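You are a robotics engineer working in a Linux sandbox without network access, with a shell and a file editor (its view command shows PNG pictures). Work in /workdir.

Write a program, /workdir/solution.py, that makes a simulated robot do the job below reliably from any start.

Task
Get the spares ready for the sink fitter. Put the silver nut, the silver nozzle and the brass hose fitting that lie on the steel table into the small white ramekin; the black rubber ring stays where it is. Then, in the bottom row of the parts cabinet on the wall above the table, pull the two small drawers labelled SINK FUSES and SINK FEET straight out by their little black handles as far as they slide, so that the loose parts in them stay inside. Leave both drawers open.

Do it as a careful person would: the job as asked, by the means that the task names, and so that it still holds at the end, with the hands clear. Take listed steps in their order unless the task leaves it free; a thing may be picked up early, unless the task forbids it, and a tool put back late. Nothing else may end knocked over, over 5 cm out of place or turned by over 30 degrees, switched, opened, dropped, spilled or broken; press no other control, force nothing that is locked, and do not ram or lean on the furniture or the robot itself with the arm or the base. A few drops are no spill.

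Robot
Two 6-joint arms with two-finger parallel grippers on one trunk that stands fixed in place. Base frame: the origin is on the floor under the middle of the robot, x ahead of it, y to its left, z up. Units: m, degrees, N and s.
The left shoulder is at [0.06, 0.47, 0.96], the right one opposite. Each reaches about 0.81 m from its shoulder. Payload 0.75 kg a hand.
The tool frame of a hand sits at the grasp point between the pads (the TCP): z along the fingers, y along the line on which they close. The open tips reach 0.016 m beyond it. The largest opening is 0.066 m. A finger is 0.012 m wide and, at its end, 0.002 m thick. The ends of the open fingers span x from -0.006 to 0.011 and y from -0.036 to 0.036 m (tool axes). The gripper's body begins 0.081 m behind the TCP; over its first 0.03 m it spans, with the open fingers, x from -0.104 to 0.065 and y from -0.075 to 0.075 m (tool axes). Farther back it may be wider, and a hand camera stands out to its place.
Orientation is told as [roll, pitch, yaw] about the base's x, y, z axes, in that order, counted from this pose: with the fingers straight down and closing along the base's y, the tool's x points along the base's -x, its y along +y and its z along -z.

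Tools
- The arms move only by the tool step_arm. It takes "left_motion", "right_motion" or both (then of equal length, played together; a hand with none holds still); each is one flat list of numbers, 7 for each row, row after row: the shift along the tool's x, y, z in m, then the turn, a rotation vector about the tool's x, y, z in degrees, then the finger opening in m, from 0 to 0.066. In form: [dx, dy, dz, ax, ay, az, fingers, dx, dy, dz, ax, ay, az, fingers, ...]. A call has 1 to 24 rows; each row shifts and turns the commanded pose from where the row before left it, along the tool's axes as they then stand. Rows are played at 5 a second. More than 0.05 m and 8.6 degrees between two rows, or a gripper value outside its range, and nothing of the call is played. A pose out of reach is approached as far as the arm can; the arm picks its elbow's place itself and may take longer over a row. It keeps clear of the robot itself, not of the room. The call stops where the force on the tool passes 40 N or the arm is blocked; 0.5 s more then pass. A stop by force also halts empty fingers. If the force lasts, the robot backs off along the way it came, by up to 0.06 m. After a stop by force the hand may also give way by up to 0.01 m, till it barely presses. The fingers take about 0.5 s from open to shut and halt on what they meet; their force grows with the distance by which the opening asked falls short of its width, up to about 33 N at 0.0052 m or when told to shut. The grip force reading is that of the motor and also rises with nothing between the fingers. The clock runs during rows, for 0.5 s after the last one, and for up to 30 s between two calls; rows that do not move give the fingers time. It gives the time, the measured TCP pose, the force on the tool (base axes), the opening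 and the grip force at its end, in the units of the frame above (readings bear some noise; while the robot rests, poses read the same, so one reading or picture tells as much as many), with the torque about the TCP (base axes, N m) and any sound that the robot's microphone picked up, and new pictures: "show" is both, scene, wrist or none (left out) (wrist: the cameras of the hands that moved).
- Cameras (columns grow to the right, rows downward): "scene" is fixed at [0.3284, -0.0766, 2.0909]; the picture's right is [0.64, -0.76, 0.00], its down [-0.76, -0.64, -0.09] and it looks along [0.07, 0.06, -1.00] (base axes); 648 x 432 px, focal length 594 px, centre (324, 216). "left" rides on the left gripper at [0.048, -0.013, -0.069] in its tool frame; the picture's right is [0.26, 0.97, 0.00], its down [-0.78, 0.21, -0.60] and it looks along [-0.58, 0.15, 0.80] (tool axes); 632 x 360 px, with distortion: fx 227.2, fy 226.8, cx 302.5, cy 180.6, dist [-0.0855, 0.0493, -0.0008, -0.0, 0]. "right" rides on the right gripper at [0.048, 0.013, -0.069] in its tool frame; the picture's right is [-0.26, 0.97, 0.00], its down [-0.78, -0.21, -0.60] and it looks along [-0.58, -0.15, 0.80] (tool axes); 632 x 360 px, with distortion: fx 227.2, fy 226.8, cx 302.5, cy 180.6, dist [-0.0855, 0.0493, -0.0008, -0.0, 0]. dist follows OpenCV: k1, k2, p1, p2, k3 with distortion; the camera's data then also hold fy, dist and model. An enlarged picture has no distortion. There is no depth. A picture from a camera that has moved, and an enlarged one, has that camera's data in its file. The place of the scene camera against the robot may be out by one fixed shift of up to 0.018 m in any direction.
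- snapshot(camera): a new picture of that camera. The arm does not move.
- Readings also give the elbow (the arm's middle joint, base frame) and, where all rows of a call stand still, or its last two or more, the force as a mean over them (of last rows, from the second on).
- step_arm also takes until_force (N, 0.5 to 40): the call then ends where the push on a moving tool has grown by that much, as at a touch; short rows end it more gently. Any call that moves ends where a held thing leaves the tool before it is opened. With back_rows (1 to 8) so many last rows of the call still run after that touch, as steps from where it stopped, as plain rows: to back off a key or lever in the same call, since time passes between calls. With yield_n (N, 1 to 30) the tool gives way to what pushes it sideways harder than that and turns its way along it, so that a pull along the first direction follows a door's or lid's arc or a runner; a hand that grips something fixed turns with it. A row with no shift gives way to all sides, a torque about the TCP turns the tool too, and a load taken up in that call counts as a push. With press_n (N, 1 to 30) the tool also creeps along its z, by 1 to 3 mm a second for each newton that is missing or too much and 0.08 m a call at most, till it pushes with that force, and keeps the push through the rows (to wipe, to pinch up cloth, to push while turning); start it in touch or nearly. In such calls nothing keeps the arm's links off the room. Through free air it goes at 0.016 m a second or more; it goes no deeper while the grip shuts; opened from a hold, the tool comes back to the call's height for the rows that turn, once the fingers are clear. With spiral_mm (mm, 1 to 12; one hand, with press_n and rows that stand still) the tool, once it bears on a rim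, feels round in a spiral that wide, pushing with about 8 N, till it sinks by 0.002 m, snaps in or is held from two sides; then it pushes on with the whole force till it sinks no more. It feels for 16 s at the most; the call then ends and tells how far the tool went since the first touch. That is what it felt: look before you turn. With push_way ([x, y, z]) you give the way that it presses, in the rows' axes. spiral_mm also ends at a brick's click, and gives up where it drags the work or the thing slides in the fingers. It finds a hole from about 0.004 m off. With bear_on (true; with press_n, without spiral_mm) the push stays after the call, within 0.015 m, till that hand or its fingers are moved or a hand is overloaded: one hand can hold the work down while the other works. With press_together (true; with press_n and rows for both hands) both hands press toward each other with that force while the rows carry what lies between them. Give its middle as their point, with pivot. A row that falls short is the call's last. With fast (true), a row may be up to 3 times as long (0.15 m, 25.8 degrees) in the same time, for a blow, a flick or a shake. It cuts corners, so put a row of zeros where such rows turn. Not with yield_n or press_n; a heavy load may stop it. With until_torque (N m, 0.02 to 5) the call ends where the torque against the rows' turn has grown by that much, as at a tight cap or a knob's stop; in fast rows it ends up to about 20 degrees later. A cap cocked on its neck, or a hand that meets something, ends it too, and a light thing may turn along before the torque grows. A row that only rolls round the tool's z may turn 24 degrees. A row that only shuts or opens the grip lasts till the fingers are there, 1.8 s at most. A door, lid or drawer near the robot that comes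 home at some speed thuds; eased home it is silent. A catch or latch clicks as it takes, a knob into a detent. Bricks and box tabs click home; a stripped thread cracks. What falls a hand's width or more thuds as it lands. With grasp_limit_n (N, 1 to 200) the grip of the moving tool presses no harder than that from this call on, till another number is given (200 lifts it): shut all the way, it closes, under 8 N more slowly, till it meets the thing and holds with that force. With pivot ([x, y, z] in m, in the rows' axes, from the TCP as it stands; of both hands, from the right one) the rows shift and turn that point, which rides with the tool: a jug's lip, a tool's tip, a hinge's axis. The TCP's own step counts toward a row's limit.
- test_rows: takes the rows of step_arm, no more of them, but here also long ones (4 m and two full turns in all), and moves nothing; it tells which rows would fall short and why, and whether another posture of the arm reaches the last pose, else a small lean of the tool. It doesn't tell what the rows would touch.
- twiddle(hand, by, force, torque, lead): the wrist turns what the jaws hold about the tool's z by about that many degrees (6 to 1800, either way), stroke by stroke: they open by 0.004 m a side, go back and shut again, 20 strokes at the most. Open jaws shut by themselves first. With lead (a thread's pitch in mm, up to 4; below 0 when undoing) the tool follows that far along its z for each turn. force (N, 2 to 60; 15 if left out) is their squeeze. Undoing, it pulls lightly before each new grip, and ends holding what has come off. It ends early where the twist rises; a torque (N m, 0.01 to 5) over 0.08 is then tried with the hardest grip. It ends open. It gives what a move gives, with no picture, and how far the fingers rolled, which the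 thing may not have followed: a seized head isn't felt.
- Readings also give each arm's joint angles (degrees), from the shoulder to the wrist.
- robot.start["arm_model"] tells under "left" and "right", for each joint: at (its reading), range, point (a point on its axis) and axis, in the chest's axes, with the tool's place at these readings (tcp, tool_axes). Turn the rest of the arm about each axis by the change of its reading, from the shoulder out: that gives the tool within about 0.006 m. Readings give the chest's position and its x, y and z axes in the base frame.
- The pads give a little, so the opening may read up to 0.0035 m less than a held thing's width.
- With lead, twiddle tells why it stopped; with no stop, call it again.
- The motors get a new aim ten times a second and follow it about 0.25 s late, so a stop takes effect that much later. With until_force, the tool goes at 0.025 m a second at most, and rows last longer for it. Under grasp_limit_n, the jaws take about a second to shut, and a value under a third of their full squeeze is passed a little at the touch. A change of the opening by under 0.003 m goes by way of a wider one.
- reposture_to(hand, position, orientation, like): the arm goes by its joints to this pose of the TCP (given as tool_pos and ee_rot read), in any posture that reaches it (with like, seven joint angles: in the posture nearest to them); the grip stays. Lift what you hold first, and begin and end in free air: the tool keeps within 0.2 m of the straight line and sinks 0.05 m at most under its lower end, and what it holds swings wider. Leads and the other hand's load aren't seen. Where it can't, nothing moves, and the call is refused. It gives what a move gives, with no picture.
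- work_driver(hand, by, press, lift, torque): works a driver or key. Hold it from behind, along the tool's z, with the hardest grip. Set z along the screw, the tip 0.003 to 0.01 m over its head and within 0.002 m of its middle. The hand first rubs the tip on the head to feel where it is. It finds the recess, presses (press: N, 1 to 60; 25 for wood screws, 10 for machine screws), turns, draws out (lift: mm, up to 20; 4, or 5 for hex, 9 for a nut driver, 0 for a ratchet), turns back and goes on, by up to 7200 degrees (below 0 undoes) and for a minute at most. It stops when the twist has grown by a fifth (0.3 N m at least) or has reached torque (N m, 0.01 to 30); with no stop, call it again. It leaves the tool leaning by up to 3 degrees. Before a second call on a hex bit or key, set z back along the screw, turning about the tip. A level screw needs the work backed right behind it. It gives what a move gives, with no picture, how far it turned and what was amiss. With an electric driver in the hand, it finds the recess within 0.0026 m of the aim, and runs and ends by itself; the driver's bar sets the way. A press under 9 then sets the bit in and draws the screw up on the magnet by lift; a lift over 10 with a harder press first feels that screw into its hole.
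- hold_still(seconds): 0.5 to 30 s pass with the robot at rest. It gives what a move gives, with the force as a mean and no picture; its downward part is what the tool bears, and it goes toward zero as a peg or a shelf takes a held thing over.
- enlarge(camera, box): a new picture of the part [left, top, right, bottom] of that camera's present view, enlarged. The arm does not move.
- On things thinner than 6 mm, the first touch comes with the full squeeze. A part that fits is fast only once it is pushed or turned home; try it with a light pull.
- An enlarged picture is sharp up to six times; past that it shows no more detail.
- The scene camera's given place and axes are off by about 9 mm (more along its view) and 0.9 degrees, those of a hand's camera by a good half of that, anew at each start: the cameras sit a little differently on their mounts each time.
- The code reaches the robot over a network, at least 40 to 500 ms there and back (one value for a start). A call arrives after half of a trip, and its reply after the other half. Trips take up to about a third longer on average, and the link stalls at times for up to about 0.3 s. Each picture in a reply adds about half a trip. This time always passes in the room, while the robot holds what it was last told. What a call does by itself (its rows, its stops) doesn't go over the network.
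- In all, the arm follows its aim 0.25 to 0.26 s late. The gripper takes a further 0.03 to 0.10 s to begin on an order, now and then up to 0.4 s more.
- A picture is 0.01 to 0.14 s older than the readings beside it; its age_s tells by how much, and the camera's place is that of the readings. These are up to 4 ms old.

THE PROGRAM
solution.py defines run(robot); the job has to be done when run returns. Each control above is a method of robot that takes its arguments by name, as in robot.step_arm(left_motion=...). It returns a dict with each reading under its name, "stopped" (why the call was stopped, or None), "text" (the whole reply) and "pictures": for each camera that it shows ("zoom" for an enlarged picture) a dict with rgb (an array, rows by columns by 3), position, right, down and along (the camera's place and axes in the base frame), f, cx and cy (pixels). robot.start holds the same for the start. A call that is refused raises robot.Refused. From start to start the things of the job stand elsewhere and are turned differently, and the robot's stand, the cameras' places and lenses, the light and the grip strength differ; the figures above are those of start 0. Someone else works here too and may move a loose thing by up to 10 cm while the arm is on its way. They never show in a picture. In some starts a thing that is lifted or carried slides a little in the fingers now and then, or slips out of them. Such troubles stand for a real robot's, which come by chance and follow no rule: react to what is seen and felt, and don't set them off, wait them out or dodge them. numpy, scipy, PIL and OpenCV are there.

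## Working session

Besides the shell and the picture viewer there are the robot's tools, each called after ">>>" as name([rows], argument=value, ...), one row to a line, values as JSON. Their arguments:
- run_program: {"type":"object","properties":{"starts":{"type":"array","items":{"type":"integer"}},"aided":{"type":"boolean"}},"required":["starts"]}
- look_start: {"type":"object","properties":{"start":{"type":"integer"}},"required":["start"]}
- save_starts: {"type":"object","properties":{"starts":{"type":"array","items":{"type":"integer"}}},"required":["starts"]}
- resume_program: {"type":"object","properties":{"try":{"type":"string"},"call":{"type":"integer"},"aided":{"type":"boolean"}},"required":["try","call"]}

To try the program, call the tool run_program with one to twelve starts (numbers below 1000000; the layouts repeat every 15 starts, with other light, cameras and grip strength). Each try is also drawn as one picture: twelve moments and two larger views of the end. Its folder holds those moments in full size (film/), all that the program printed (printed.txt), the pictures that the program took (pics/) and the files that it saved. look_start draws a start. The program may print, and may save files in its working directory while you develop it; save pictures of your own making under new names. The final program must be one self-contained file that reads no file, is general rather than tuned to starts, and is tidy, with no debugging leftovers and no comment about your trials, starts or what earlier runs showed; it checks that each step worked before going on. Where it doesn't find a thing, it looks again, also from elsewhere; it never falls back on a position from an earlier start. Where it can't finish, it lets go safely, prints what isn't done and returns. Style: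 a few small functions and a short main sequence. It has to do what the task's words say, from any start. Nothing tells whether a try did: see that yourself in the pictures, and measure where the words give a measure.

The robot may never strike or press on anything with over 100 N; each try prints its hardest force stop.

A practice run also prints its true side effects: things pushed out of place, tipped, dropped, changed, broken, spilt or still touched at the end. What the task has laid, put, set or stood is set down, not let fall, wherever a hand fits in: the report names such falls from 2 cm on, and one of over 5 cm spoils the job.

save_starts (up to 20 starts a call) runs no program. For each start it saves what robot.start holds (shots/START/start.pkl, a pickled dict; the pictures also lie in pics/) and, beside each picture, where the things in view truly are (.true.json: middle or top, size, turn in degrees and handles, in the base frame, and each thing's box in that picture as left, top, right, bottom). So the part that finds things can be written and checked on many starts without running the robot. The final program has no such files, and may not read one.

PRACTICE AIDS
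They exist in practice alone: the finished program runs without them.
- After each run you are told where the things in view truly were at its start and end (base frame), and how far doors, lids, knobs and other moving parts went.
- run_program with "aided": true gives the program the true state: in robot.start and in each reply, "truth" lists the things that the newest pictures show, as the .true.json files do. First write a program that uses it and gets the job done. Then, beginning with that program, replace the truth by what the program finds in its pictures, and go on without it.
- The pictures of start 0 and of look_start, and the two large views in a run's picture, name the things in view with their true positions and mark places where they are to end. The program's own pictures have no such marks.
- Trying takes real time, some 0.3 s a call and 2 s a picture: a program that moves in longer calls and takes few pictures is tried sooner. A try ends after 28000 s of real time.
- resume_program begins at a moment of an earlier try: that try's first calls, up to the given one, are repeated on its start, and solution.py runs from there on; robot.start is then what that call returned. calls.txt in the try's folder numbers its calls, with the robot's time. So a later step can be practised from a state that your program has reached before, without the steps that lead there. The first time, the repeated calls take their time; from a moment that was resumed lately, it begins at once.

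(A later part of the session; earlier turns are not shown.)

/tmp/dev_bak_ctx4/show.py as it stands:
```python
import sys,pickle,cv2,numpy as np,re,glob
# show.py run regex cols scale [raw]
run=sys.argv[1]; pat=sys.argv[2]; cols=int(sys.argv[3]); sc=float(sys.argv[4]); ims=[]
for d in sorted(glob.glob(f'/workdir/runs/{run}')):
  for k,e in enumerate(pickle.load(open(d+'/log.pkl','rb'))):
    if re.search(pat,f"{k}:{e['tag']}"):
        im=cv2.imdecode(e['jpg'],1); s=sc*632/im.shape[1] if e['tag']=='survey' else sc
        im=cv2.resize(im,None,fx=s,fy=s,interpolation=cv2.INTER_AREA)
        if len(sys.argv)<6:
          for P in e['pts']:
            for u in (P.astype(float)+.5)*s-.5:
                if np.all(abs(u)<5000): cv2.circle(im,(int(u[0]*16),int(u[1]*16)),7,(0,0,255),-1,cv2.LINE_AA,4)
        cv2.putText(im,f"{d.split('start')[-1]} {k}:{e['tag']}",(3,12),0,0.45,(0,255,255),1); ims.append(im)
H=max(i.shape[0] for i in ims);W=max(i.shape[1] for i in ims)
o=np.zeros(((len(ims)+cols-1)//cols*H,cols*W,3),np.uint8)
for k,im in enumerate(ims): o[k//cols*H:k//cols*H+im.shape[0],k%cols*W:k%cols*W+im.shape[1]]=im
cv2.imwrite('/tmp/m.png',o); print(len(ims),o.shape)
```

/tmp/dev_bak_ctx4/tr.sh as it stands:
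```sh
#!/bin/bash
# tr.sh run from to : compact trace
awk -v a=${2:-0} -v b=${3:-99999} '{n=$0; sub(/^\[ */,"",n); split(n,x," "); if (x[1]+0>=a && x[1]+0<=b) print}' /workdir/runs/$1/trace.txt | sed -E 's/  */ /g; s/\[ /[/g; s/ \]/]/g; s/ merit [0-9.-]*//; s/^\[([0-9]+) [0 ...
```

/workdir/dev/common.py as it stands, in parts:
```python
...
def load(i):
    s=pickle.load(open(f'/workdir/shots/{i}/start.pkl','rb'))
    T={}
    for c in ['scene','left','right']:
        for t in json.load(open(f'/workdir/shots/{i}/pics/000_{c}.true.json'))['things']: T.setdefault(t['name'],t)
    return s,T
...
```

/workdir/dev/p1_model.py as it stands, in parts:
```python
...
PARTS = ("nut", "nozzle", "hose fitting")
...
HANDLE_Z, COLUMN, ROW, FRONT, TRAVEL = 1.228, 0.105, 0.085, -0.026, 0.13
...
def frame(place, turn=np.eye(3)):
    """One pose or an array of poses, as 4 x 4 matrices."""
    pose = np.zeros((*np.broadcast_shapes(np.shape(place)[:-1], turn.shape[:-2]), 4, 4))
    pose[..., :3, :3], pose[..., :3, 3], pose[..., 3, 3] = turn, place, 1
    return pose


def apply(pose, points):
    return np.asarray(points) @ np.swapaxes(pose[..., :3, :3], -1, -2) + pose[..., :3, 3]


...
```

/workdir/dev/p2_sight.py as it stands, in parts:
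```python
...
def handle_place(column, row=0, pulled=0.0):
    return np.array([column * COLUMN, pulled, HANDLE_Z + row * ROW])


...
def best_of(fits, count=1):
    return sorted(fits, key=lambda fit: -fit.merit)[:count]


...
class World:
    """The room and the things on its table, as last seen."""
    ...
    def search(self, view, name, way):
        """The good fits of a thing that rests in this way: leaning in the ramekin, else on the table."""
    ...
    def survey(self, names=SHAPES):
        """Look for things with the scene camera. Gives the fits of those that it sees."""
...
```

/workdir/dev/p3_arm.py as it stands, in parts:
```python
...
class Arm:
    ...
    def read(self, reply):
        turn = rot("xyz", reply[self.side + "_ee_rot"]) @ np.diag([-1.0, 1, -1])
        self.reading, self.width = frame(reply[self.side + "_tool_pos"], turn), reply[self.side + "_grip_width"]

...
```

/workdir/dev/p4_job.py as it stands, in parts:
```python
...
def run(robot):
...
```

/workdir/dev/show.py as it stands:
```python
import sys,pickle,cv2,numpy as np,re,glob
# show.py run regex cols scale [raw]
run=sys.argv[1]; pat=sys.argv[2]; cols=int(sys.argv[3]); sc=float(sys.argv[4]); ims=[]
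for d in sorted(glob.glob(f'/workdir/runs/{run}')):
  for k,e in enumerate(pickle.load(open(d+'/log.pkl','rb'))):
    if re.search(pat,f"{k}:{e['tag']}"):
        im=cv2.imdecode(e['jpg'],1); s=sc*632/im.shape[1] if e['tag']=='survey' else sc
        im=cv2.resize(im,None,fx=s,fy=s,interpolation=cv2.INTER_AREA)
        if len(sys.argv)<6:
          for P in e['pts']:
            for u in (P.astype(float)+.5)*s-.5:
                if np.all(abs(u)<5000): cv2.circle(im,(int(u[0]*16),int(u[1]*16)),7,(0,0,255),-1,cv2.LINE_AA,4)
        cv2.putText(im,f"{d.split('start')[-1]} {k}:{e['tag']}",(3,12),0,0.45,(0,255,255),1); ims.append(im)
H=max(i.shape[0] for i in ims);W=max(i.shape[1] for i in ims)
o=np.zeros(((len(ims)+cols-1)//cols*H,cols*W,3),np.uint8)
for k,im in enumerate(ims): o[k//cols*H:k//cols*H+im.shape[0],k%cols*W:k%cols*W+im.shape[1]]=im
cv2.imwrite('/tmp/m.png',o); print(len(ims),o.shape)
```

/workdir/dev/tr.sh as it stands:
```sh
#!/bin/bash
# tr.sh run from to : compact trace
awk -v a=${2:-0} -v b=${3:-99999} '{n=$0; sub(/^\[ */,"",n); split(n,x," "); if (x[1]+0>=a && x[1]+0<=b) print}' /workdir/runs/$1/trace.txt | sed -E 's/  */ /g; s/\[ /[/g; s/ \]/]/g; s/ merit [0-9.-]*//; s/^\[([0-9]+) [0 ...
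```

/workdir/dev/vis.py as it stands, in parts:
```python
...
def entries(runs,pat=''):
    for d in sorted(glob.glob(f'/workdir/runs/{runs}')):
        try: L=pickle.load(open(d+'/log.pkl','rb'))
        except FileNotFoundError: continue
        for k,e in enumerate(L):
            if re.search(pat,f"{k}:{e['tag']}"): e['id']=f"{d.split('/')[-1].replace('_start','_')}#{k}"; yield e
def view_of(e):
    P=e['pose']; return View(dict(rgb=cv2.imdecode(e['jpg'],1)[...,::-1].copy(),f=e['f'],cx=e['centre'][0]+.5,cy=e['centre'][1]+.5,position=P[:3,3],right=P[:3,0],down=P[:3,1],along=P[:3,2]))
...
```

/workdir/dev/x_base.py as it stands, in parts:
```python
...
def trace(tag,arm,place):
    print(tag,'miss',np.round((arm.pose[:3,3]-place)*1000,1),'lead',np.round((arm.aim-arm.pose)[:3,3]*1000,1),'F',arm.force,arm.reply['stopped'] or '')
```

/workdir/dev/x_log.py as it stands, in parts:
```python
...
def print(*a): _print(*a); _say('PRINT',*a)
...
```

View /tmp/m.png

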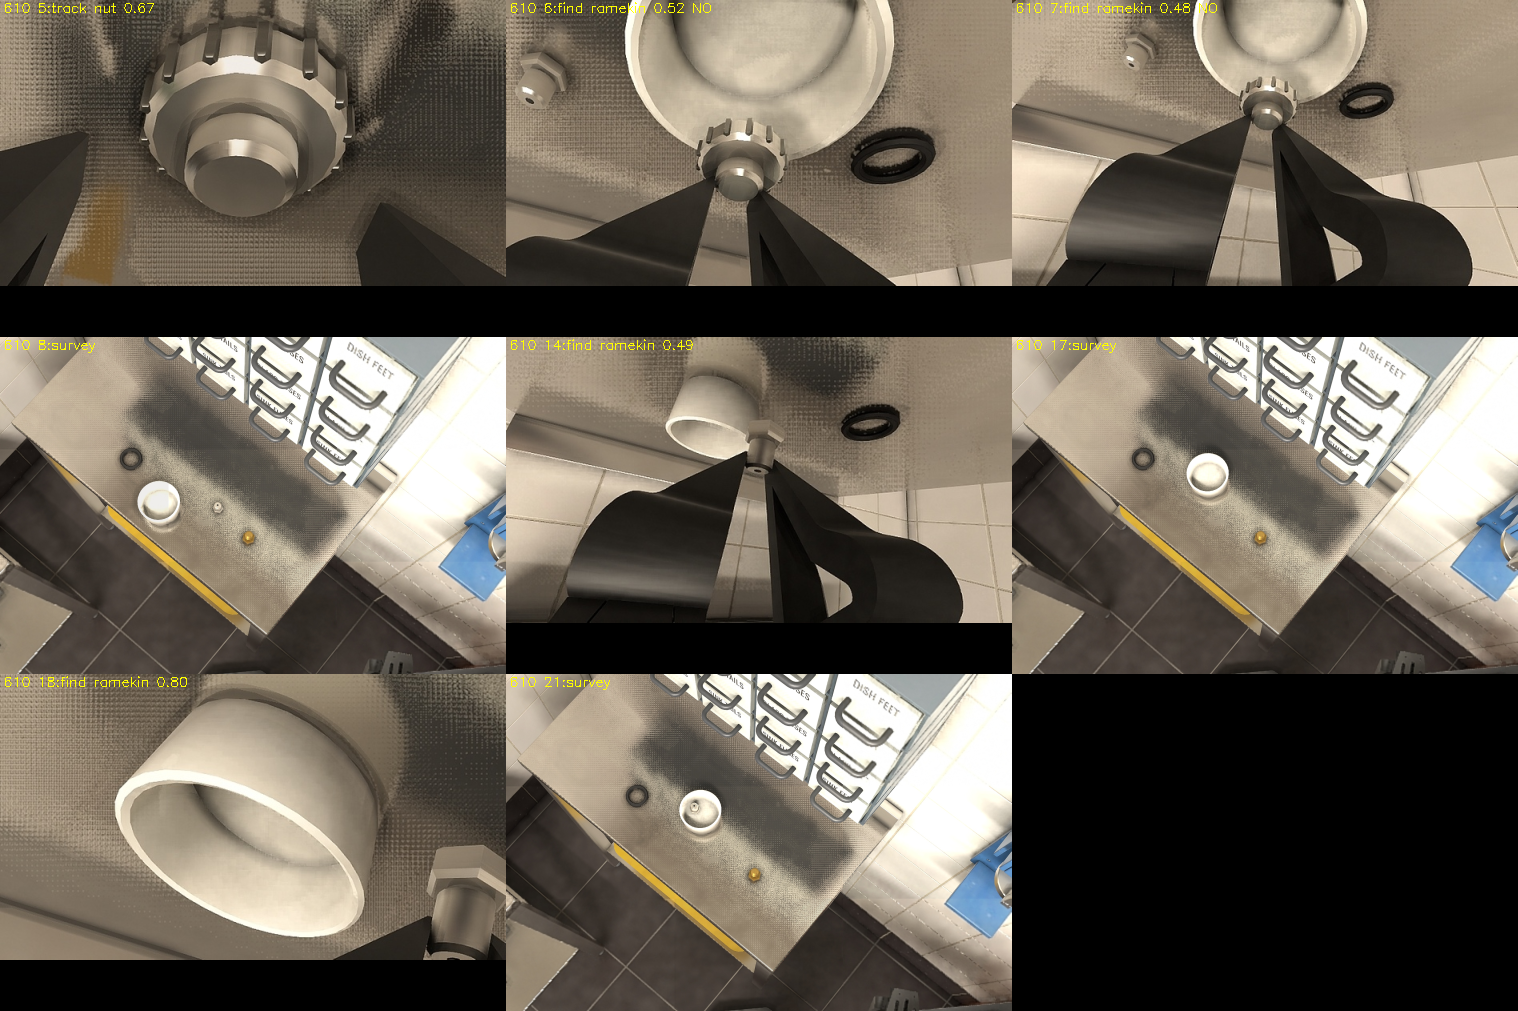

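View /workdir/runs/029_start610/film.png

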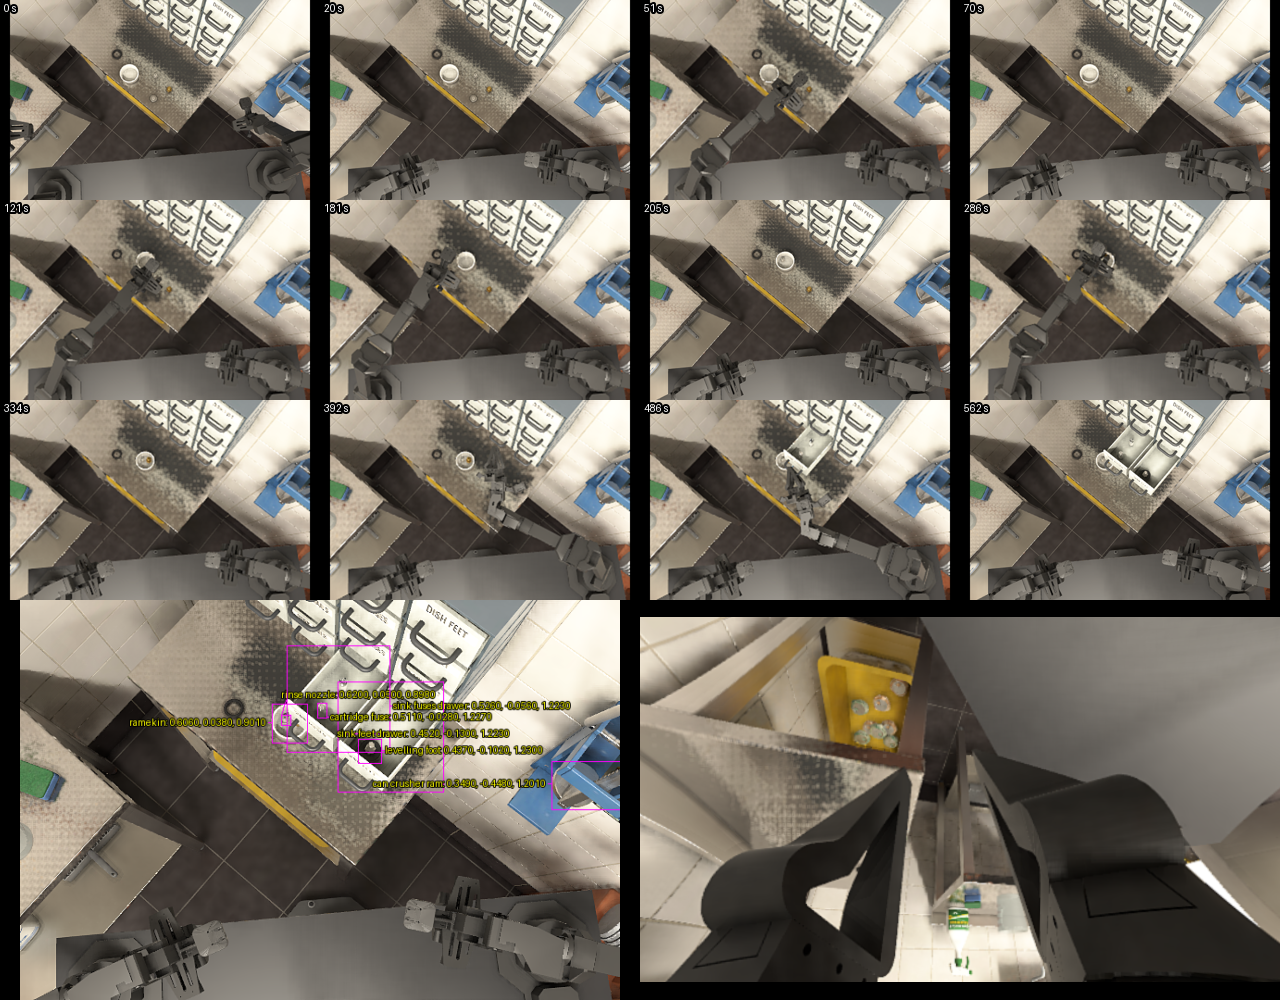

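```bash
cd /workdir/dev; export OMP_NUM_THREADS=1
grep -h SOUND ../runs/0*/trace.txt | cut -c1-120 | sort | uniq -c | head -5; for d in ../runs/017_* ../runs/02[789]_*; do echo "$(basename $d) $(grep -A1 -E 'fingers 0.0000' $d/trace.txt | grep -A0 -E ' pull (True|False)' | sed -E 's/ +/ /g; s/.*pull (.)[a-z]* moved\(room\) \[ ?[-0-9.]+ ([-0-9.]+) [^F]*F (\[[^]]*\]) w ([0-9.]+) bend ([0-9]+)/\2 \3 w\4 b\5 |/' | tr '\n' ' ')"; done; ./tr.sh 029_start610 143 164 | cut -c1-200; ./tr.sh 029_start610 216 224 | cut -c1-200
```

```text
017_start241 31.8 [10.9, 14.4, 0.1] w0.0078 b51 | -- 32. [10.5, 13.9, 0.2] w0.0076 b84 | 
017_start242 31.1 [6.7, 6.3, 0.4] w0.0075 b53 | -- 32.1 [13.9, 18.5, 2.1] w0.0076 b84 | 
017_start243 32. [16.3, 21.2, 2.8] w0.0076 b54 | -- 33.7 [10.6, 15.5, 0.2] w0.0075 b86 | 
017_start244 33.4 [14.3, 16.6, 0.4] w0.0075 b56 | -- 34.6 [13.5, 15.3, -0.8] w0.0074 b87 | 
017_start246 29.8 [16.7, 15.0, 0.0] w0.0074 b63 | -- 32.2 [11.7, 11.2, 0.2] w0.0073 b92 | 
017_start247 30. [11.0, 13.6, -0.5] w0.0075 b51 | -- 32.9 [7.8, 10.4, -0.2] w0.0073 b83 | 
017_start249 31.1 [16.6, 14.9, 1.9] w0.0074 b59 | -- 37.2 [17.7, 15.0, 4.4] w0.0076 b89 | 
017_start254 32.8 [13.6, 16.7, 0.5] w0.007 b53 | -- 30.7 [11.6, 13.9, -0.3] w0.0075 b84 | 
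027_start280 29.1 [18.4, 17.9, 2.4] w0.0062 b53 | -- 32.2 [12.1, 11.6, 2.1] w0.0071 b84 | 
027_start300 31.5 [12.5, 15.8, 0.7] w0.0075 b56 | -- 28.7 [5.4, 10.5, -0.3] w0.0076 b85 | 
027_start305 32.3 [7.5, 12.7, -2.2] w0.0076 b81 | 
027_start307 32.2 [15.1, 19.7, 3.3] w0.0073 b53 | -- 31.7 [13.2, 14.6, 0.7] w0.0075 b85 | 
027_start309 34.4 [19.8, 18.4, 1.8] w0.0074 b59 | -- 32.9 [15.0, 14.7, 0.2] w0.007 b88 | 
027_start311 33.3 [17.2, 18.5, 1.5] w0.0073 b57 | -- 32.4 [11.7, 14.0, 1.3] w0.0075 b87 | 
027_start377 30.5 [12.6, 16.0, 0.3] w0.0077 b52 | -- 29.1 [6.6, 12.6, 0.2] w0.0075 b83 | 
027_start501 30.5 [18.0, 15.3, 0.5] w0.0077 b56 | -- 32.8 [13.7, 13.1, 0.4] w0.0074 b87 | 
028_start600 29.9 [13.9, 19.4, 2.5] w0.0074 b54 | -- 31.6 [11.6, 15.8, 1.1] w0.0072 b85 | 
028_start601 30. [15.5, 21.3, 2.8] w0.0074 b51 | -- 35.1 [12.2, 14.6, 1.2] w0.0073 b84 | 
028_start602 31.5 [15.8, 23.4, 2.3] w0.0073 b52 | -- 29.9 [8.8, 13.2, -0.1] w0.0078 b84 | 
028_start603 29.7 [18.2, 21.4, 1.8] w0.0041 b52 | -- 31.2 [12.9, 13.0, -0.1] w0.0042 b83 | 
028_start604 26.7 [11.4, 12.1, 0.2] w0.0074 b55 | -- 30.3 [9.3, 10.7, 0.4] w0.0077 b87 | 
028_start605 30.5 [5.0, 6.5, -1.6] w0.0072 b48 | 
028_start606 33.1 [18.6, 16.6, 2.1] w0.0073 b56 | -- 32.8 [13.8, 11.9, 0.5] w0.0074 b87 | 
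028_start607 31.5 [16.0, 21.2, 2.3] w0.0075 b54 | -- 29.7 [4.4, 8.5, -0.3] w0.0075 b84 | 
029_start608 30.7 [16.8, 20.7, 2.1] w0.0074 b53 | -- 29.2 [6.8, 9.5, 0.1] w0.0075 b84 | 
029_start609 25.6 [14.0, 10.1, 0.1] w0.0075 b57 | -- 34.3 [16.5, 14.8, 3.7] w0.0073 b89 | 
029_start610 6.4 [24.6, 25.6, 6.5] w0.004 b53 | -- 34.7 [24.6, 26.9, 5.7] w0.0075 b56 | -- 10.6 [22.1, 19.7, 2.3] w0.0041 b86 | 
029_start611 28.5 [14.5, 16.7, 2.6] w0.0075 b56 | -- 32.4 [12.2, 13.1, 1.3] w0.0072 b88 | 
029_start612 32.6 [20.3, 25.4, 3.5] w0.0074 b51 | -- 34.5 [16.4, 19.9, 1.2] w0.0075 b83 | 
029_start613 30.8 [16.9, 17.4, 2.4] w0.0075 b54 | -- 31.2 [8.8, 10.6, 0.7] w0.0074 b85 | 
029_start614 28.3 [12.2, 16.5, 1.6] w0.0073 b51 | -- 32.3 [12.3, 16.1, 1.4] w0.0077 b84 | 
029_start624 30.6 [18.1, 15.0, 1.6] w0.0073 b59 | -- 30.5 [11.9, 7.6, 0.4] w0.0075 b88 | 
143 fingers 0.0320 moved [-1.3 -1.3 1.8] lead [-0.6 -0.1 8.5] F [-7.0, -11.2, -0.6] w 0.032 bend 60
144 travel right at [460.2 -21.3 1205.9] pitch -20 q [62 41 59 68 -75 5] miss [0.2 0.5 -1.3] lead [-0.5 -0.3 8.8] F [-12.6, -18.0, -3.7] w 0.032 bend 59
145 cabinet#39 col 1 score 0.83 moved(room) [2.2 0.2 -1.3] deg 0.2
146 settle None calls 1 miss [-1.6 0.5 -2.9] deg 0.8 lead [-6.7 -10.6 34.5] F [-0.3, 0.8, -7.8] w 0.032 bend 58
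147 cabinet#40 col 1 score 0.72 moved(room) [3.7 -0.4 -0.7] deg 0.1
151 settle None calls 4 miss [-2.1 4.1 1.5] deg 2.0 lead [3.6 -25.5 23] F [8.9, 26.3, 3.7] w 0.0312 bend 53
152 cabinet#41 col 1 score 0.60 moved(room) [1.5 0.5 -1.3] deg 0.1
156 settle None calls 4 miss [-2.9 3.1 0.2] deg 1.4 lead [11.9 -37.4 22.7] F [-0.6, 26.9, 1.1] w 0.0312 bend 53
157 fingers 0.0000 moved [0.9 -1.5 1.2] lead [11.1 -35.8 21.5] F [2.4, 25.1, 2.0] w 0.0044 bend 54
159 STOP stopped in row 8 (right hand): the force on the tool passed its limit at 40 N (the readings are from after the stop); the commanded pose is now the measured one | 
159 pull False moved(room) [-0.4 0.3 0.7] lead [0 0 0] F [4.3, 2.5, 1.1] w 0.0043 bend 55
160 draw_out True felt -0.0002 lead [11.3 -29.4 13.8] F [8.0, 25.9, 1.2] w 0.0043 bend 55
161 fingers 0.0320 moved [-2.5 -0.1 6.5] lead [13.7 -29.4 7.3] F [5.4, 23.8, 3.0] w 0.0309 bend 55
163 cabinet#42 col 1 score 0.76 moved(room) [3 -0.5 -1.2] deg 0.1
164 drawer#43 col 1 felt 0.00038315938814120765 seen 0.0005 score 0.77
164 == pull_drawer right [1]
216 cabinet#55 col 1 score 0.71 moved(room) [3.5 -1.6 0.2] deg 0.1
218 settle None calls 2 miss [-0.1 0.1 0.3] deg 0.6 lead [1.8 4.4 -6.7] F [-15.8, -18.7, -5.0] w 0.0321 bend 52
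219 cabinet#56 col 1 score 0.61 moved(room) [2 1.2 -1.9] deg 0.1
220 settle None calls 1 miss [-0.6 0.3 -1.7] deg 0.2 lead [-5.5 -5.1 15.2] F [15.9, 21.1, 2.1] w 0.0321 bend 53
221 fingers 0.0000 moved [-0.3 -0.4 0.5] lead [-5.2 -4.7 14.7] F [12.3, 16.8, -1.1] w 0.0075 bend 53
223 pull True moved(room) [-0.3 34.7 0.7] lead [-7.6 -2.7 12.2] F [24.6, 26.9, 5.7] w 0.0075 bend 56
```

```bash
cd /workdir/dev; export OMP_NUM_THREADS=1; python3 show.py '029_start610' '^(41|46|51|56|61):' 3 0.8 raw
```

```text
5 (572, 1518, 3)
```

View /tmp/m.png

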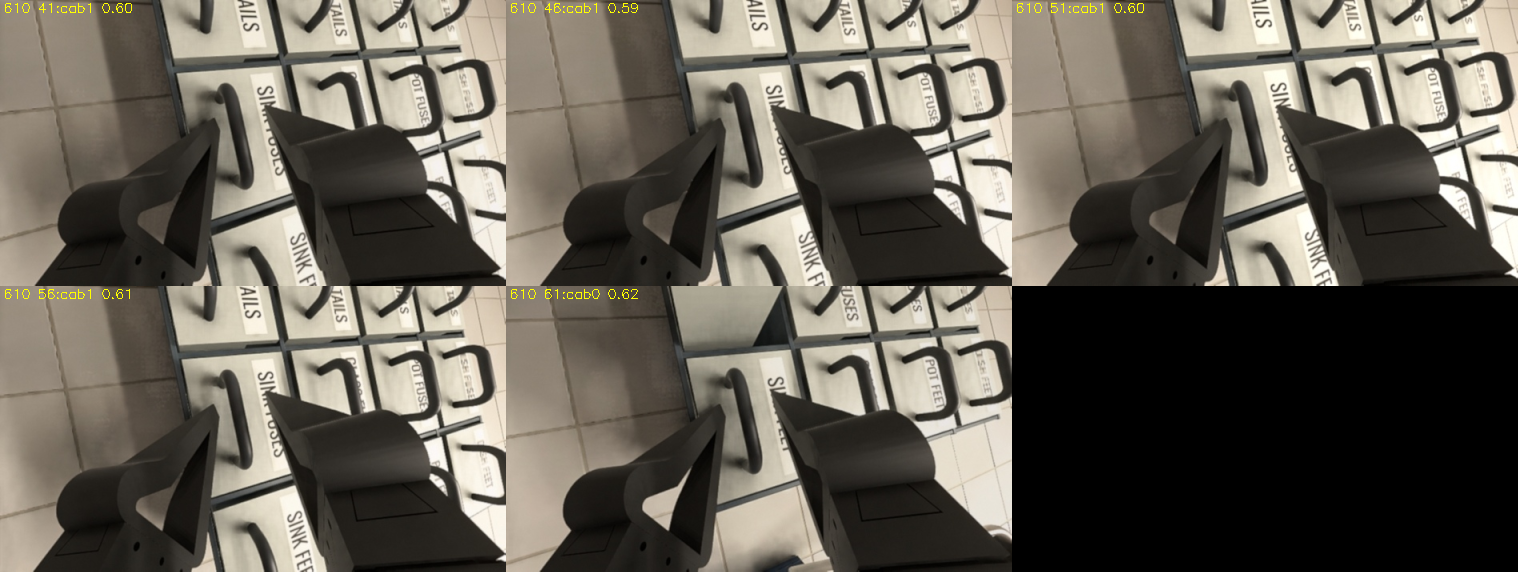

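```bash
cd /workdir/dev; export OMP_NUM_THREADS=1; cat > t_hgrip.py <<'E'
import pickle,glob,re,numpy as np
exec(open('p1_model.py').read()); exec(open('p2_sight.py').read())
np.set_printoptions(suppress=True,linewidth=200,precision=1)
for d in sorted(glob.glob('../runs/02[789]_*')):
    L=pickle.load(open(d+'/log.pkl','rb')); T=open(d+'/trace.txt').read().split('\n')
    for i,l in enumerate(T):
        if 'fingers 0.0000' in l and any('cabinet#' in x for x in T[i-3:i]):
            c=[x for x in T[i-4:i] if 'cabinet#' in x][-1]; k=int(re.search(r'cabinet#(\d+)',c)[1]); e=L[k]
            P=np.linalg.inv(e['fit']@frame(handle_place(e['column'])))@e['hand']
            tips=apply(P,np.array([[x,y,0.016] for x in (0.008,-0.002) for y in (0.018,-0.018)]))
            s=[x for x in T[i-4:i] if 'settle' in x]; calls=[re.search(r'calls (\d)',x)[1] for x in s]
            lead=np.array(re.search(r'lead \[([^]]*)\]',T[i-1] if 'settle' in T[i-1] else l)[1].split(),float)@e['room'][:3,:3]
            print(d[-3:],e['column'],'tcp',1000*P[:3,3],'gap',round(1000*(tips[:,1].min()-FRONT),1),'calls',*calls,'lead',lead,re.search(r' w ([\d.]+)',l)[1], 'STOP' if any('STOP' in x for x in T[i-5:i+3]) else '')
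E
python3 t_hgrip.py; ./tr.sh 028_start605 176 186 | cut -c1-200; grep -h calibrate ../runs/029_start610/trace.txt ../runs/028_start60[35]/trace.txt ../runs/027_start305/trace.txt
```

```text
280 1 tcp [-4.6  1.4 -1.1] gap 6.6 calls 2 2 lead [-14.6  -2.9  31.1] 0.0064 
280 0 tcp [-4.8  1.8  0.6] gap 7.3 calls 2 1 lead [-0.   0.3  1.2] 0.0071 
300 1 tcp [-6.6  4.3  1. ] gap 9.7 calls 1 3 lead [-13.9  -1.   30.6] 0.0074 
300 0 tcp [-5.3  3.1 -0.2] gap 8.7 calls 1 0 lead [ 0.3 -1.5  7.8] 0.0074 
305 1 tcp [-6.7  4.2 -1.5] gap 9.7 calls 1 0 lead [-3.3 -2.3 10.4] 0.0076 STOP
305 0 tcp [-6.9  1.3 -0.4] gap 6.9 calls 4 0 lead [  4.9   1.6 -11. ] 0.0076 
307 1 tcp [-6.5  1.3 -0.2] gap 6.8 calls 1 2 lead [-12.6   0.6  27.9] 0.0072 
307 0 tcp [-6.3  1.2 -0.7] gap 6.7 calls 1 3 lead [-11.7  -0.5  20.9] 0.0075 
309 1 tcp [-7.7  2.8  0.6] gap 8.3 calls 1 0 lead [-3.  -1.8 12.1] 0.0074 
309 0 tcp [-7.   3.1 -0.1] gap 8.6 calls 1 0 lead [-1.7 -1.7  9.4] 0.007 
311 1 tcp [-4.9  2.8  0.3] gap 8.2 calls 2 3 lead [-1.7  1.7  5.7] 0.0073 
311 0 tcp [-5.7  2.4  0.8] gap 7.9 calls 2 3 lead [-1.6  1.2  2.9] 0.0075 
377 1 tcp [-5.8  4.3 -2.4] gap 9.8 calls 1 0 lead [-2.3 -1.3 10.4] 0.0077 
377 0 tcp [-4.6  3.1 -3.1] gap 8.7 calls 2 0 lead [-3.8 -1.  13.6] 0.0075 
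501 1 tcp [-6.6  3.9 -0.4] gap 9.4 calls 1 0 lead [-4.1 -1.3 10.9] 0.0077 
501 0 tcp [-6.5  4.6 -1.8] gap 10.2 calls 1 4 lead [-1.4 -1.3  7. ] 0.0074 
600 1 tcp [-6.4  2.6 -0.2] gap 8.2 calls 2 0 lead [-2.3 -0.6  9.7] 0.0074 
600 0 tcp [-5.1  2.6 -0.8] gap 8.1 calls 2 1 lead [-11.6  -3.   19.8] 0.0072 
601 1 tcp [-7.8  2.2 -2.5] gap 7.6 calls 3 3 lead [-2.6  0.5 10.4] 0.0074 
601 0 tcp [-6.3  2.1 -4.3] gap 7.6 calls 1 1 lead [-10.3   0.5  22.1] 0.0076 
602 1 tcp [-5.4  2.7 -0.1] gap 8.0 calls 1 3 lead [-14.9  -0.6  29.1] 0.0073 
602 0 tcp [-5.1  4.5 -1.9] gap 9.9 calls 1 2 lead [-11.2  -0.5  19.9] 0.0078 
603 1 tcp [-8.5  2.6  0.2] gap 7.9 calls 1 0 lead [-4.1 -1.4 11.6] 0.0041 
603 0 tcp [-6.3  4.6 -1.6] gap 10.2 calls 2 1 lead [-11.3  -2.6  20.2] 0.0042 
604 1 tcp [-3.5  3.6 -3.3] gap 8.9 calls 1 0 lead [-0.2 -1.1  9.3] 0.0074 
604 0 tcp [-5.   1.5 -2.4] gap 7.0 calls 2 0 lead [-8.9 -1.1 23.2] 0.0077 
605 1 tcp [-4.2  2.6 -3.1] gap 8.0 calls 1 0 lead [-1.3 -0.1  8.2] 0.0072 
605 0 tcp [-6.7  2.6  0.9] gap 8.2 calls 2 2 lead [-10.7  -0.5  25.9] 0.0074 STOP
606 1 tcp [-5.3  4.  -4.3] gap 9.4 calls 1 0 lead [-1.1  0.2  8.5] 0.0073 
606 0 tcp [-5.5  2.8 -4.1] gap 8.3 calls 1 0 lead [-0.3  0.3  5.6] 0.0074 
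607 1 tcp [-5.1  3.9 -0.1] gap 9.4 calls 1 3 lead [-13.3  -2.   32.3] 0.0075 
607 0 tcp [-4.6  3.9 -1.5] gap 9.5 calls 1 0 lead [ 2.1 -0.   6.5] 0.0075 
608 1 tcp [-5.6  1.5  1. ] gap 6.9 calls 1 2 lead [-13.1   0.   30.5] 0.0074 
608 0 tcp [-4.6  2.3 -2.5] gap 7.6 calls 1 0 lead [ 0.7 -1.4 10.2] 0.0075 
609 1 tcp [-4.   2.6 -1.3] gap 8.0 calls 1 0 lead [-0.6 -2.  11. ] 0.0075 
609 0 tcp [-6.4  3.1 -2.9] gap 8.6 calls 3 3 lead [-1.5  0.4  2.1] 0.0073 
610 1 tcp [-5.   7.7 -0.3] gap 13.2 calls 4 4 lead [-18.8 -34.5  22.7] 0.0044 STOP
610 1 tcp [-5.6  8.6 -2.3] gap 14.2 calls 4 4 lead [-14.3 -33.8  17.3] 0.0041 STOP
610 1 tcp [-7.4  8.8 -2. ] gap 14.5 calls 4 4 lead [-11.  -33.9  10.1] 0.004 STOP
610 1 tcp [-6.2 14.1 -1.7] gap 19.6 calls 2 1 lead [-7.5  0.4 15.2] 0.0075 
610 0 tcp [-5.8  7.6 -1.2] gap 13.3 calls 4 4 lead [-12.4 -29.1   8.9] 0.0041 
611 1 tcp [-4.8  1.7 -2.1] gap 7.1 calls 2 0 lead [-12.4  -1.8  32.5] 0.0075 
611 0 tcp [-5.9  2.8  0.9] gap 8.2 calls 2 2 lead [-11.3  -0.3  20.6] 0.0072 
612 1 tcp [-5.3  2.1 -2.6] gap 7.6 calls 2 1 lead [-14.1  -0.7  31.3] 0.0074 
612 0 tcp [-5.3  2.4 -0.8] gap 7.9 calls 2 1 lead [-11.9  -1.3  21.7] 0.0075 
613 1 tcp [-6.5  2.6 -0.3] gap 8.0 calls 1 0 lead [-2.3  0.   6.7] 0.0075 
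613 0 tcp [-6.6  2.6 -1. ] gap 8.2 calls 1 0 lead [0.2 1.6 5.7] 0.0074 
614 1 tcp [-4.8  3.1 -3.1] gap 8.7 calls 1 0 lead [ 0.1 -2.1 10. ] 0.0073 
614 0 tcp [-5.1  4.6 -3.7] gap 10.2 calls 1 3 lead [-1.6  0.1  3.8] 0.0077 
624 1 tcp [-4.3  3.  -2.6] gap 8.4 calls 2 0 lead [-12.1   0.2  35.1] 0.0073 
624 0 tcp [-4.6  3.5 -0.5] gap 8.8 calls 2 0 lead [-9.4 -1.2 24.8] 0.0075 
176 cabinet#46 col 0 score 0.74 moved(room) [-0.8 -1.7 0.2] deg 0.1
178 settle None calls 2 miss [-1 -0.3 2.6] deg 0.7 lead [-4.1 -9.7 20.3] F [7.3, 16.4, -0.4] w 0.0322 bend 82
179 cabinet#47 col 0 score 0.64 moved(room) [-1.3 -1.6 0.5] deg 0.1
181 settle None calls 2 miss [-0.2 -0.5 0.8] deg 0.6 lead [-7.2 -7.9 25.9] F [1.1, 0.0, -8.1] w 0.0322 bend 81
182 fingers 0.0000 moved [-0.2 -0.1 -1.1] lead [-7.2 -7.7 26.8] F [0.5, 2.5, -1.7] w 0.0074 bend 81
183 STOP stopped in row 1 (right hand): the arm was blocked (hand on something outside); the commanded pose is now the measured one | 
184 pull True moved(room) [-0.2 32.1 -0.7] lead [-8.8 -5.9 22.9] F [9.9, 15.9, -7.0] w 0.0074 bend 82
186 pull True moved(room) [-0 33.1 -0.4] lead [-7.3 -7.4 24.1] F [5.4, 8.4, -5.3] w 0.0074 bend 82
[ 13   34.5]   calibrate#1 left 0.95 mount [-3.7  1.8 -0.6]
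[133  342.5]   calibrate#33 right 0.38 mount [0. 0. 0.]
[ 15   30.1]   calibrate#1 left 0.97 mount [-3.4 -1.5  4.7]
[133  233.3]   calibrate#28 right 0.55 mount [ 7.5 -0.8 -8.1]
[ 13   33.7]   calibrate#1 left 0.98 mount [-4.8  3.9  6.1]
[138  305.7]   calibrate#34 right 0.87 mount [ 2.1 -0.5 -3.6]
[ 14   41.8]   calibrate#1 left 0.98 mount [-0.3  3.4  1.5]
[134  303.8]   calibrate#33 right 0.92 mount [-3.6 -2.8  7.3]
```

```bash
cd /workdir/dev; export OMP_NUM_THREADS=1; for d in ../runs/02[789]_*; do echo "$(basename $d | cut -c10-) $(grep -h calibrate $d/trace.txt | sed -E 's/.*calibrate#[0-9]+ (.)[a-z]* ([0-9.]+).*/\1\2/' | tr '\n' ' ')"; done | paste - - - ; echo; echo "track ramekin:"; grep -hE "track#[0-9]+ ramekin" ../runs/02[789]_*/trace.txt | sed -E 's/.*score ([0-9.]+).*/\1/' | sort | tr '\n' ' '; echo; for n in nut nozz hose; do echo "IN $n:"; grep -h "survey#" ../runs/0[12]*/trace.txt | grep -oE "$n [0-9.]+ IN( t[0-9]+)?" | awk '{print $2 ($4?"/"$4:"")}' | sort | head -24 | tr '\n' ' '; echo; done; ./tr.sh 027_start307 | grep survey | cut -c1-120; python3 show.py '02[89]_start6*' 'fingers 0.[0-8]' 6 0.4
```

```text
280 l0.91 r0.44 	300 l0.98 r0.52 	305 l0.98 r0.92 
307 l0.94 r0.98 	309 l0.96 r0.98 	311 r0.90 
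377 r0.75 r0.95 	501 l0.96 r0.97 	600 l0.98 r0.92 
601 l0.98 r0.93 	602 r0.72 r0.80 r0.98 	603 l0.97 r0.55 
604 l0.98 r0.71 r0.91 	605 l0.98 r0.87 	606 l0.99 r0.79 r0.79 
607 l0.96 r0.97 	608 r0.98 	609 l0.98 r0.96 
610 l0.95 r0.38 	611 r0.91 	612 r0.97 l0.98 
613 r0.69 r0.98 	614 r0.87 l0.99 r0.91 	624 l0.98 r0.96 

track ramekin:
0.38 0.41 0.43 0.45 0.45 0.49 0.49 0.50 0.51 0.52 0.52 0.53 0.54 0.55 0.55 0.55 0.55 0.56 0.56 0.57 0.57 0.57 0.57 0.57 0.58 0.58 0.59 0.59 0.60 0.60 0.60 0.60 0.60 0.60 0.61 0.62 0.62 0.62 0.63 0.63 0.63 0.63 0.64 0.64 0.65 0.65 0.65 0.66 0.66 0.66 0.67 0.68 0.68 0.68 0.69 0.70 0.70 0.71 0.71 0.72 0.72 0.73 0.73 0.73 0.73 0.74 0.74 0.75 0.78 0.78 
IN nut:
0.34/t134 0.35 0.35 0.35/t132 0.35/t132 0.36 0.36/t23 0.37 0.37/t138 0.37/t21 0.38/t128 0.38/t128 0.38/t129 0.38/t129 0.38/t129 0.38/t129 0.38/t129 0.38/t129 0.38/t129 0.39/t128 0.39/t128 0.39/t128 0.39/t177 0.39/t24 
IN nozz:
0.33 0.33/t110 0.34 0.34/t101 0.35 0.35 0.35 0.35 0.35/t103 0.35/t18 0.36/t102 0.36/t103 0.36/t103 0.36/t104 0.37/t32 0.38 0.38/t103 0.38/t32 0.38/t32 0.38/t32 0.38/t93 0.39 0.39/t32 0.39/t89 
IN hose:
0.34 0.35 0.35/t102 0.36 0.36 0.36/t22 0.37 0.37/t28 0.38 0.38/t166 0.38/t21 0.39/t19 0.40/t37 0.41/t107 0.43/t21 0.44 0.44/t168 0.44/t23 0.45 0.45 0.45/t23 0.46 0.46/t26 0.47 
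12 survey#0 cpu 6s rame 0.69; ring 0.75; nut 0.67; hose 0.61; nozz 0.63
42 survey#8 cpu 9s rame 0.69; ring 0.75; nut 0.45 IN t177; hose 0.61; nozz 0.63
84 survey#18 cpu 10s rame 0.69; ring 0.75; nut 0.50 IN t177; hose 0.61; nozz 0.56 IN
121 survey#25 cpu 11s rame 0.69; ring 0.74; nut 0.50 IN t176; hose 0.48; nozz 0.55 IN
166 survey#36 cpu 14s rame 0.68; ring 0.75; nut 0.47 IN t133; hose 0.55 IN; nozz 0.54 IN
10 (286, 1518, 3)
```

View /tmp/m.png

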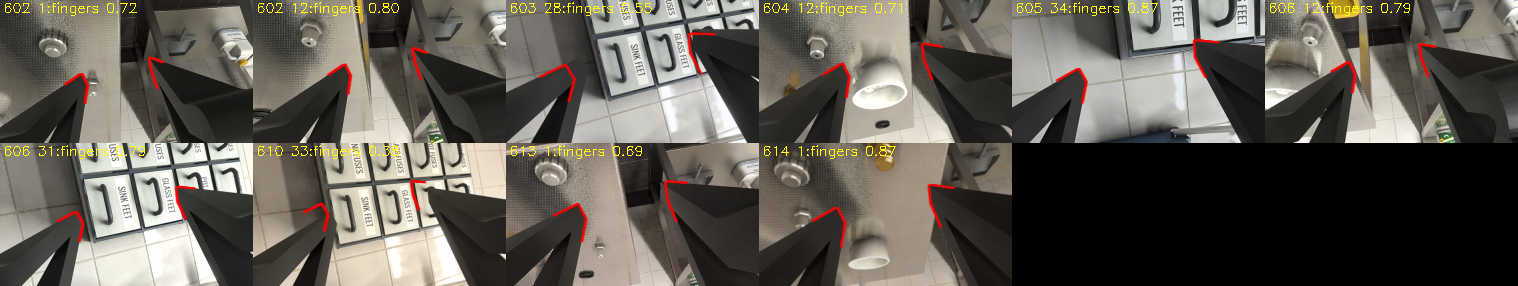

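```bash
cd /workdir/dev; nproc; cat t_surv3.py | head -50; sed -n 1,80p t_flow.py
```

```text
2
# replays surveys in which a part lies fallen on the table
import sys; sys.path.insert(0,'/workdir/dev')
from vis import *
from multiprocessing import Pool
def one(run):
    out=[]; w=World.__new__(World); w.things={}; w.stowed={}; w.pulled={}; w.backdrop=None; done=set()
    for e in entries(run,'survey'):
        T=e['truth']; v=view_of(e); w.room=e['room']; w.scene=v; w.table_view=lambda:v
        if not w.backdrop:
            w.survey(); off=(w.middle('ramekin')-T['ramekin']['centre'])[:2]; continue
        v.backdrop=w.backdrop; w.things['ramekin']=e['things'].get('ramekin',w.things['ramekin'])
        for n in PARTS:
            t=T[NAMES[n]]; key=(n,tuple(np.round(t['centre'],2)))
            if t.get('tilt',0)>30 and length(np.subtract(t['centre'],T['ramekin']['centre'])[:2])>0.04 and t['centre'][2]>0.8 and key not in done:
                done.add(key); t0=time.time(); F=best_of(w.search(v,n,'fallen'),16)
                D=[length(apply(f.pose,SHAPES[n].middle)[:2]-off-t['centre'][:2]) for f in F]
                out.append(f"{e['id']} {n} tilt {t['tilt']} true {max([f.score for f,d in zip(F,D) if d<0.012],default=0):.2f} false {max([f.score for f,d in zip(F,D) if d>=0.012],default=0):.2f} {time.time()-t0:.0f}s")
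    return out
with Pool(2) as P:
    for o in P.imap(one,[d.split('/')[-1] for d in sorted(glob.glob('/workdir/runs/'+sys.argv[1]))]):
        for l in o: print(l,flush=True)
# dry run on a purely kinematic stand-in: catches Python errors and planning dead ends only
import sys,os
os.chdir('/tmp'); sys.path.insert(0,'/workdir/dev')
for f in ('p1_model','p2_sight','p3_arm','p4_job'): exec(compile(open(f'/workdir/dev/{f}.py').read(),f'/workdir/dev/{f}.py','exec'))
from common import load,origin,RC
NAMES={'nut':'wash arm nut','nozzle':'rinse nozzle','hose fitting':'hose tail','ramekin':'ramekin'}
s0,T=load(int(sys.argv[1]))
class Fake:
    class Refused(Exception): pass
    def __init__(s):
        s.start=s0; s.pose={k:frame(s0[k+'_tool_pos'],rot('xyz',s0[k+'_ee_rot'])@np.diag([-1.,1,-1])) for k in SHOULDER}; s.w={k:.066 for k in SHOULDER}; s.t=0; s.aim=dict(s.pose)
        s.cam={k:np.linalg.inv(s.pose[k])@View(s0['pictures'][k]).pose for k in SHOULDER}
    def rep(s):
        r=dict(stopped=None,text='',time=s.t)
        for k,P in s.pose.items():
            r[k+'_tool_pos']=P[:3,3]; r[k+'_ee_rot']=Rotation.from_matrix(P[:3,:3]@np.diag([-1.,1,-1])).as_euler('xyz',degrees=True); r[k+'_grip_width']=s.w[k]
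        return r
    def step_arm(s,**kw):
        for k in SHOULDER:
            rows=np.reshape(kw.get(k+'_motion',[]),(-1,7)); assert len(rows)<=24
            for r in rows:
                assert length(r[:3])<=.05 and length(r[3:6])<=8.6
                s.aim[k]=s.aim[k]@frame(r[:3],Rotation.from_rotvec(r[3:6],degrees=True).as_matrix()); s.w[k]=max(r[6],.014); s.t+=.2
                c,q=inverse(k,s.aim[k]),inverse(k,s.pose[k]); b=float(os.environ.get('K',1.05))*np.radians([0.13,0.45+1.05*length((s.pose[k][:3,3]-SHOULDER[k])[:2]),0.3,0.1,0.17,0.05])
                s.pose[k]=forward(k,np.clip(q,c-b,c+b))[1]
                if s.pose[k][2,3]>1.15 and r[6]==0 and (s.pose[k][:3,3]-origin(T))@RC[:,1]>.128: s.pose[k][:3,3]-=RC[:,1]*((s.pose[k][:3,3]-origin(T))@RC[:,1]-.128)
        s.t+=.7; return s.rep()
    def reposture_to(s,hand,position,orientation,like): s.aim[hand]=s.pose[hand]=frame(position,rot('xyz',orientation)@np.diag([-1.,1,-1])); return s.rep()
    def snapshot(s,camera): return dict(pictures={camera:s0['pictures'][camera]})
    def enlarge(s,camera,box):
        p=dict(s0['pictures'][camera]); H,W=p['rgb'].shape[:2]; assert 0<=box[0]<box[2]<=W and 0<=box[1]<box[3]<=H,box
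        k=W/(box[2]-box[0]); p['rgb']=cv2.resize(p['rgb'][box[1]:box[3],box[0]:box[2]],(W,H),interpolation=cv2.INTER_CUBIC); p['f']*=k; p['cx']=(p['cx']-box[0])*k; p['cy']=(p['cy']-box[1])*k
        if camera!='scene':
            C=s.pose[camera]@s.cam[camera]; p.update(position=C[:3,3],right=C[:3,0],down=C[:3,1],along=C[:3,2])
        return dict(pictures=dict(zoom=p))
real=View.fit
def fit(v,shape,pose,leeway,grain,blur,tries=0,rounds=0,toll=0):
    real(v,shape,pose,leeway,grain,blur,50,1); return Fit(.6,5+(pose[2,2]>.99),pose)
View.fit=fit; right_colour=lambda *a:True
label_misfit=lambda v,room,h,text:0.2 if (text=='SINK FEET')==(h[0]<.05) else .6
def find_room(w): w.room=frame(origin(T),RC); w.correction=np.eye(4); w.scene=View(s0['pictures']['scene']); w.first=True
World.find_room=find_room
def survey(w,names=None):
    w.table_view()
    if w.first:
        for k,n in NAMES.items():
            if n in T and k not in sys.argv[2:]: w.things[k]=SHAPES[k].resting(np.array(T[n]['centre']))
    w.first=False; return {}
World.survey=survey
exec(compile(open('/workdir/dev/x_log.py').read(),'/workdir/dev/x_log.py','exec'))
run(Fake())
```

```bash
cd /workdir/dev; cat vis.py; cat > t_empty.py <<'E'
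# best "leaning" score in the ramekin for parts that are not in it
import sys; sys.path.insert(0,'/workdir/dev')
from vis import *
from multiprocessing import Pool
def one(run):
    out=[]; w=World.__new__(World); w.things={}; w.stowed={}; w.pulled={}; w.backdrop=None
    for e in entries(run,'survey')[:3]:
        v=view_of(e); w.room=e['room']; w.scene=v; w.table_view=lambda:v
        outs=[n for n in PARTS if n in e['things']]
        for n in PARTS:
            if n not in outs: w.stowed[n]=np.eye(4); w.things.pop(n,None)
        first=not w.backdrop
        seen=w.survey()
        if first: continue
        for n in outs[:1]+(['nut'] if len(outs)==1 and 0 else []):
            F=best_of(w.search(v,n,'leaning'))
            out.append(f"{run[-3:]} {n[:4]} in{3-len(outs)} {F[0].score if F else 0:.2f}")
    return out
with Pool(2) as P:
    for o in P.imap(one,[d.split('/')[-1] for d in sorted(glob.glob('/workdir/runs/'+sys.argv[1]))]): print(' | '.join(o),flush=True)
E
export OMP_NUM_THREADS=1 OPENBLAS_NUM_THREADS=1; timeout 570 python3 t_empty.py '02[89]_*'
```

```text
import sys,pickle,time,re,glob
for _f in ('p1_model','p2_sight','p3_arm','p4_job'): exec(compile(open(f'/workdir/dev/{_f}.py').read(),f'/workdir/dev/{_f}.py','exec'))
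from common import load,origin,RC,save
np.set_printoptions(suppress=True,linewidth=200)
NAMES={'nut':'wash arm nut','nozzle':'rinse nozzle','hose fitting':'hose tail','ramekin':'ramekin'}
def entries(runs,pat=''):
    for d in sorted(glob.glob(f'/workdir/runs/{runs}')):
        try: L=pickle.load(open(d+'/log.pkl','rb'))
        except FileNotFoundError: continue
        for k,e in enumerate(L):
            if re.search(pat,f"{k}:{e['tag']}"): e['id']=f"{d.split('/')[-1].replace('_start','_')}#{k}"; yield e
def view_of(e):
    P=e['pose']; return View(dict(rgb=cv2.imdecode(e['jpg'],1)[...,::-1].copy(),f=e['f'],cx=e['centre'][0]+.5,cy=e['centre'][1]+.5,position=P[:3,3],right=P[:3,0],down=P[:3,1],along=P[:3,2]))
def draw(view,shape,pose,im=None,k=1,col=(255,0,0)):
    if im is None: im=cv2.resize(view.rgb,None,fx=k,fy=k,interpolation=cv2.INTER_CUBIC)
    for u in (view.project(view.outline(shape,pose)[0])+.5)*k-.5:
        if np.all(abs(u)<5000): cv2.circle(im,(int(u[0]*16),int(u[1]*16)),9,col,-1,cv2.LINE_AA,4)
    return im
def crop(view,shape,pose,size=260,rad=0.028,text='',over=True):
    c=apply(pose,[0,0,getattr(shape,'height',0)/2]); u=view.project(c); r=rad*view.f/((c-view.eye)@view.pose[:3,2]); k=size/2/r
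    im=cv2.warpAffine(view.rgb,np.array([[k,0,size/2-k*u[0]],[0,k,size/2-k*u[1]]]),(size,size),flags=cv2.INTER_CUBIC)
    if over:
        for v in (view.project(view.outline(shape,pose)[0])-u)*k+size/2: cv2.circle(im,(int(v[0]*16),int(v[1]*16)),8,(255,0,0),-1,cv2.LINE_AA,4)
    cv2.putText(im,text,(2,12),0,0.42,(255,255,0),1); return im
def sheet(ims,cols,f='/tmp/m.png'):
    H=max(i.shape[0] for i in ims);W=max(i.shape[1] for i in ims)
    o=np.zeros(((len(ims)+cols-1)//cols*H,cols*W,3),np.uint8)
    for k,im in enumerate(ims): o[k//cols*H:k//cols*H+im.shape[0],k%cols*W:k%cols*W+im.shape[1]]=im
    save(f,o)multiprocessing.pool.RemoteTraceback: 
"""
Traceback (most recent call last):
  File "/workdir/dev/t_empty.py", line 7, in one
    for e in entries(run,'survey')[:3]:
             ~~~~~~~~~~~~~~~~~~~~~^^^^
TypeError: 'generator' object is not subscriptable
"""

The above exception was the direct cause of the following exception:

Traceback (most recent call last):
  File "/workdir/dev/t_empty.py", line 20, in <module>
    for o in P.imap(one,[d.split('/')[-1] for d in sorted(glob.glob('/workdir/runs/'+sys.argv[1]))]): print(' | '.join(o),flush=True)
             ~~~~~~^^^^^^^^^^^^^^^^^^^^^^^^^^^^^^^^^^^^^^^^^^^^^^^^^^^^^^^^^^^^^^^^^^^^^^^^^^^^^^^^^
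TypeError: 'generator' object is not subscriptable
```

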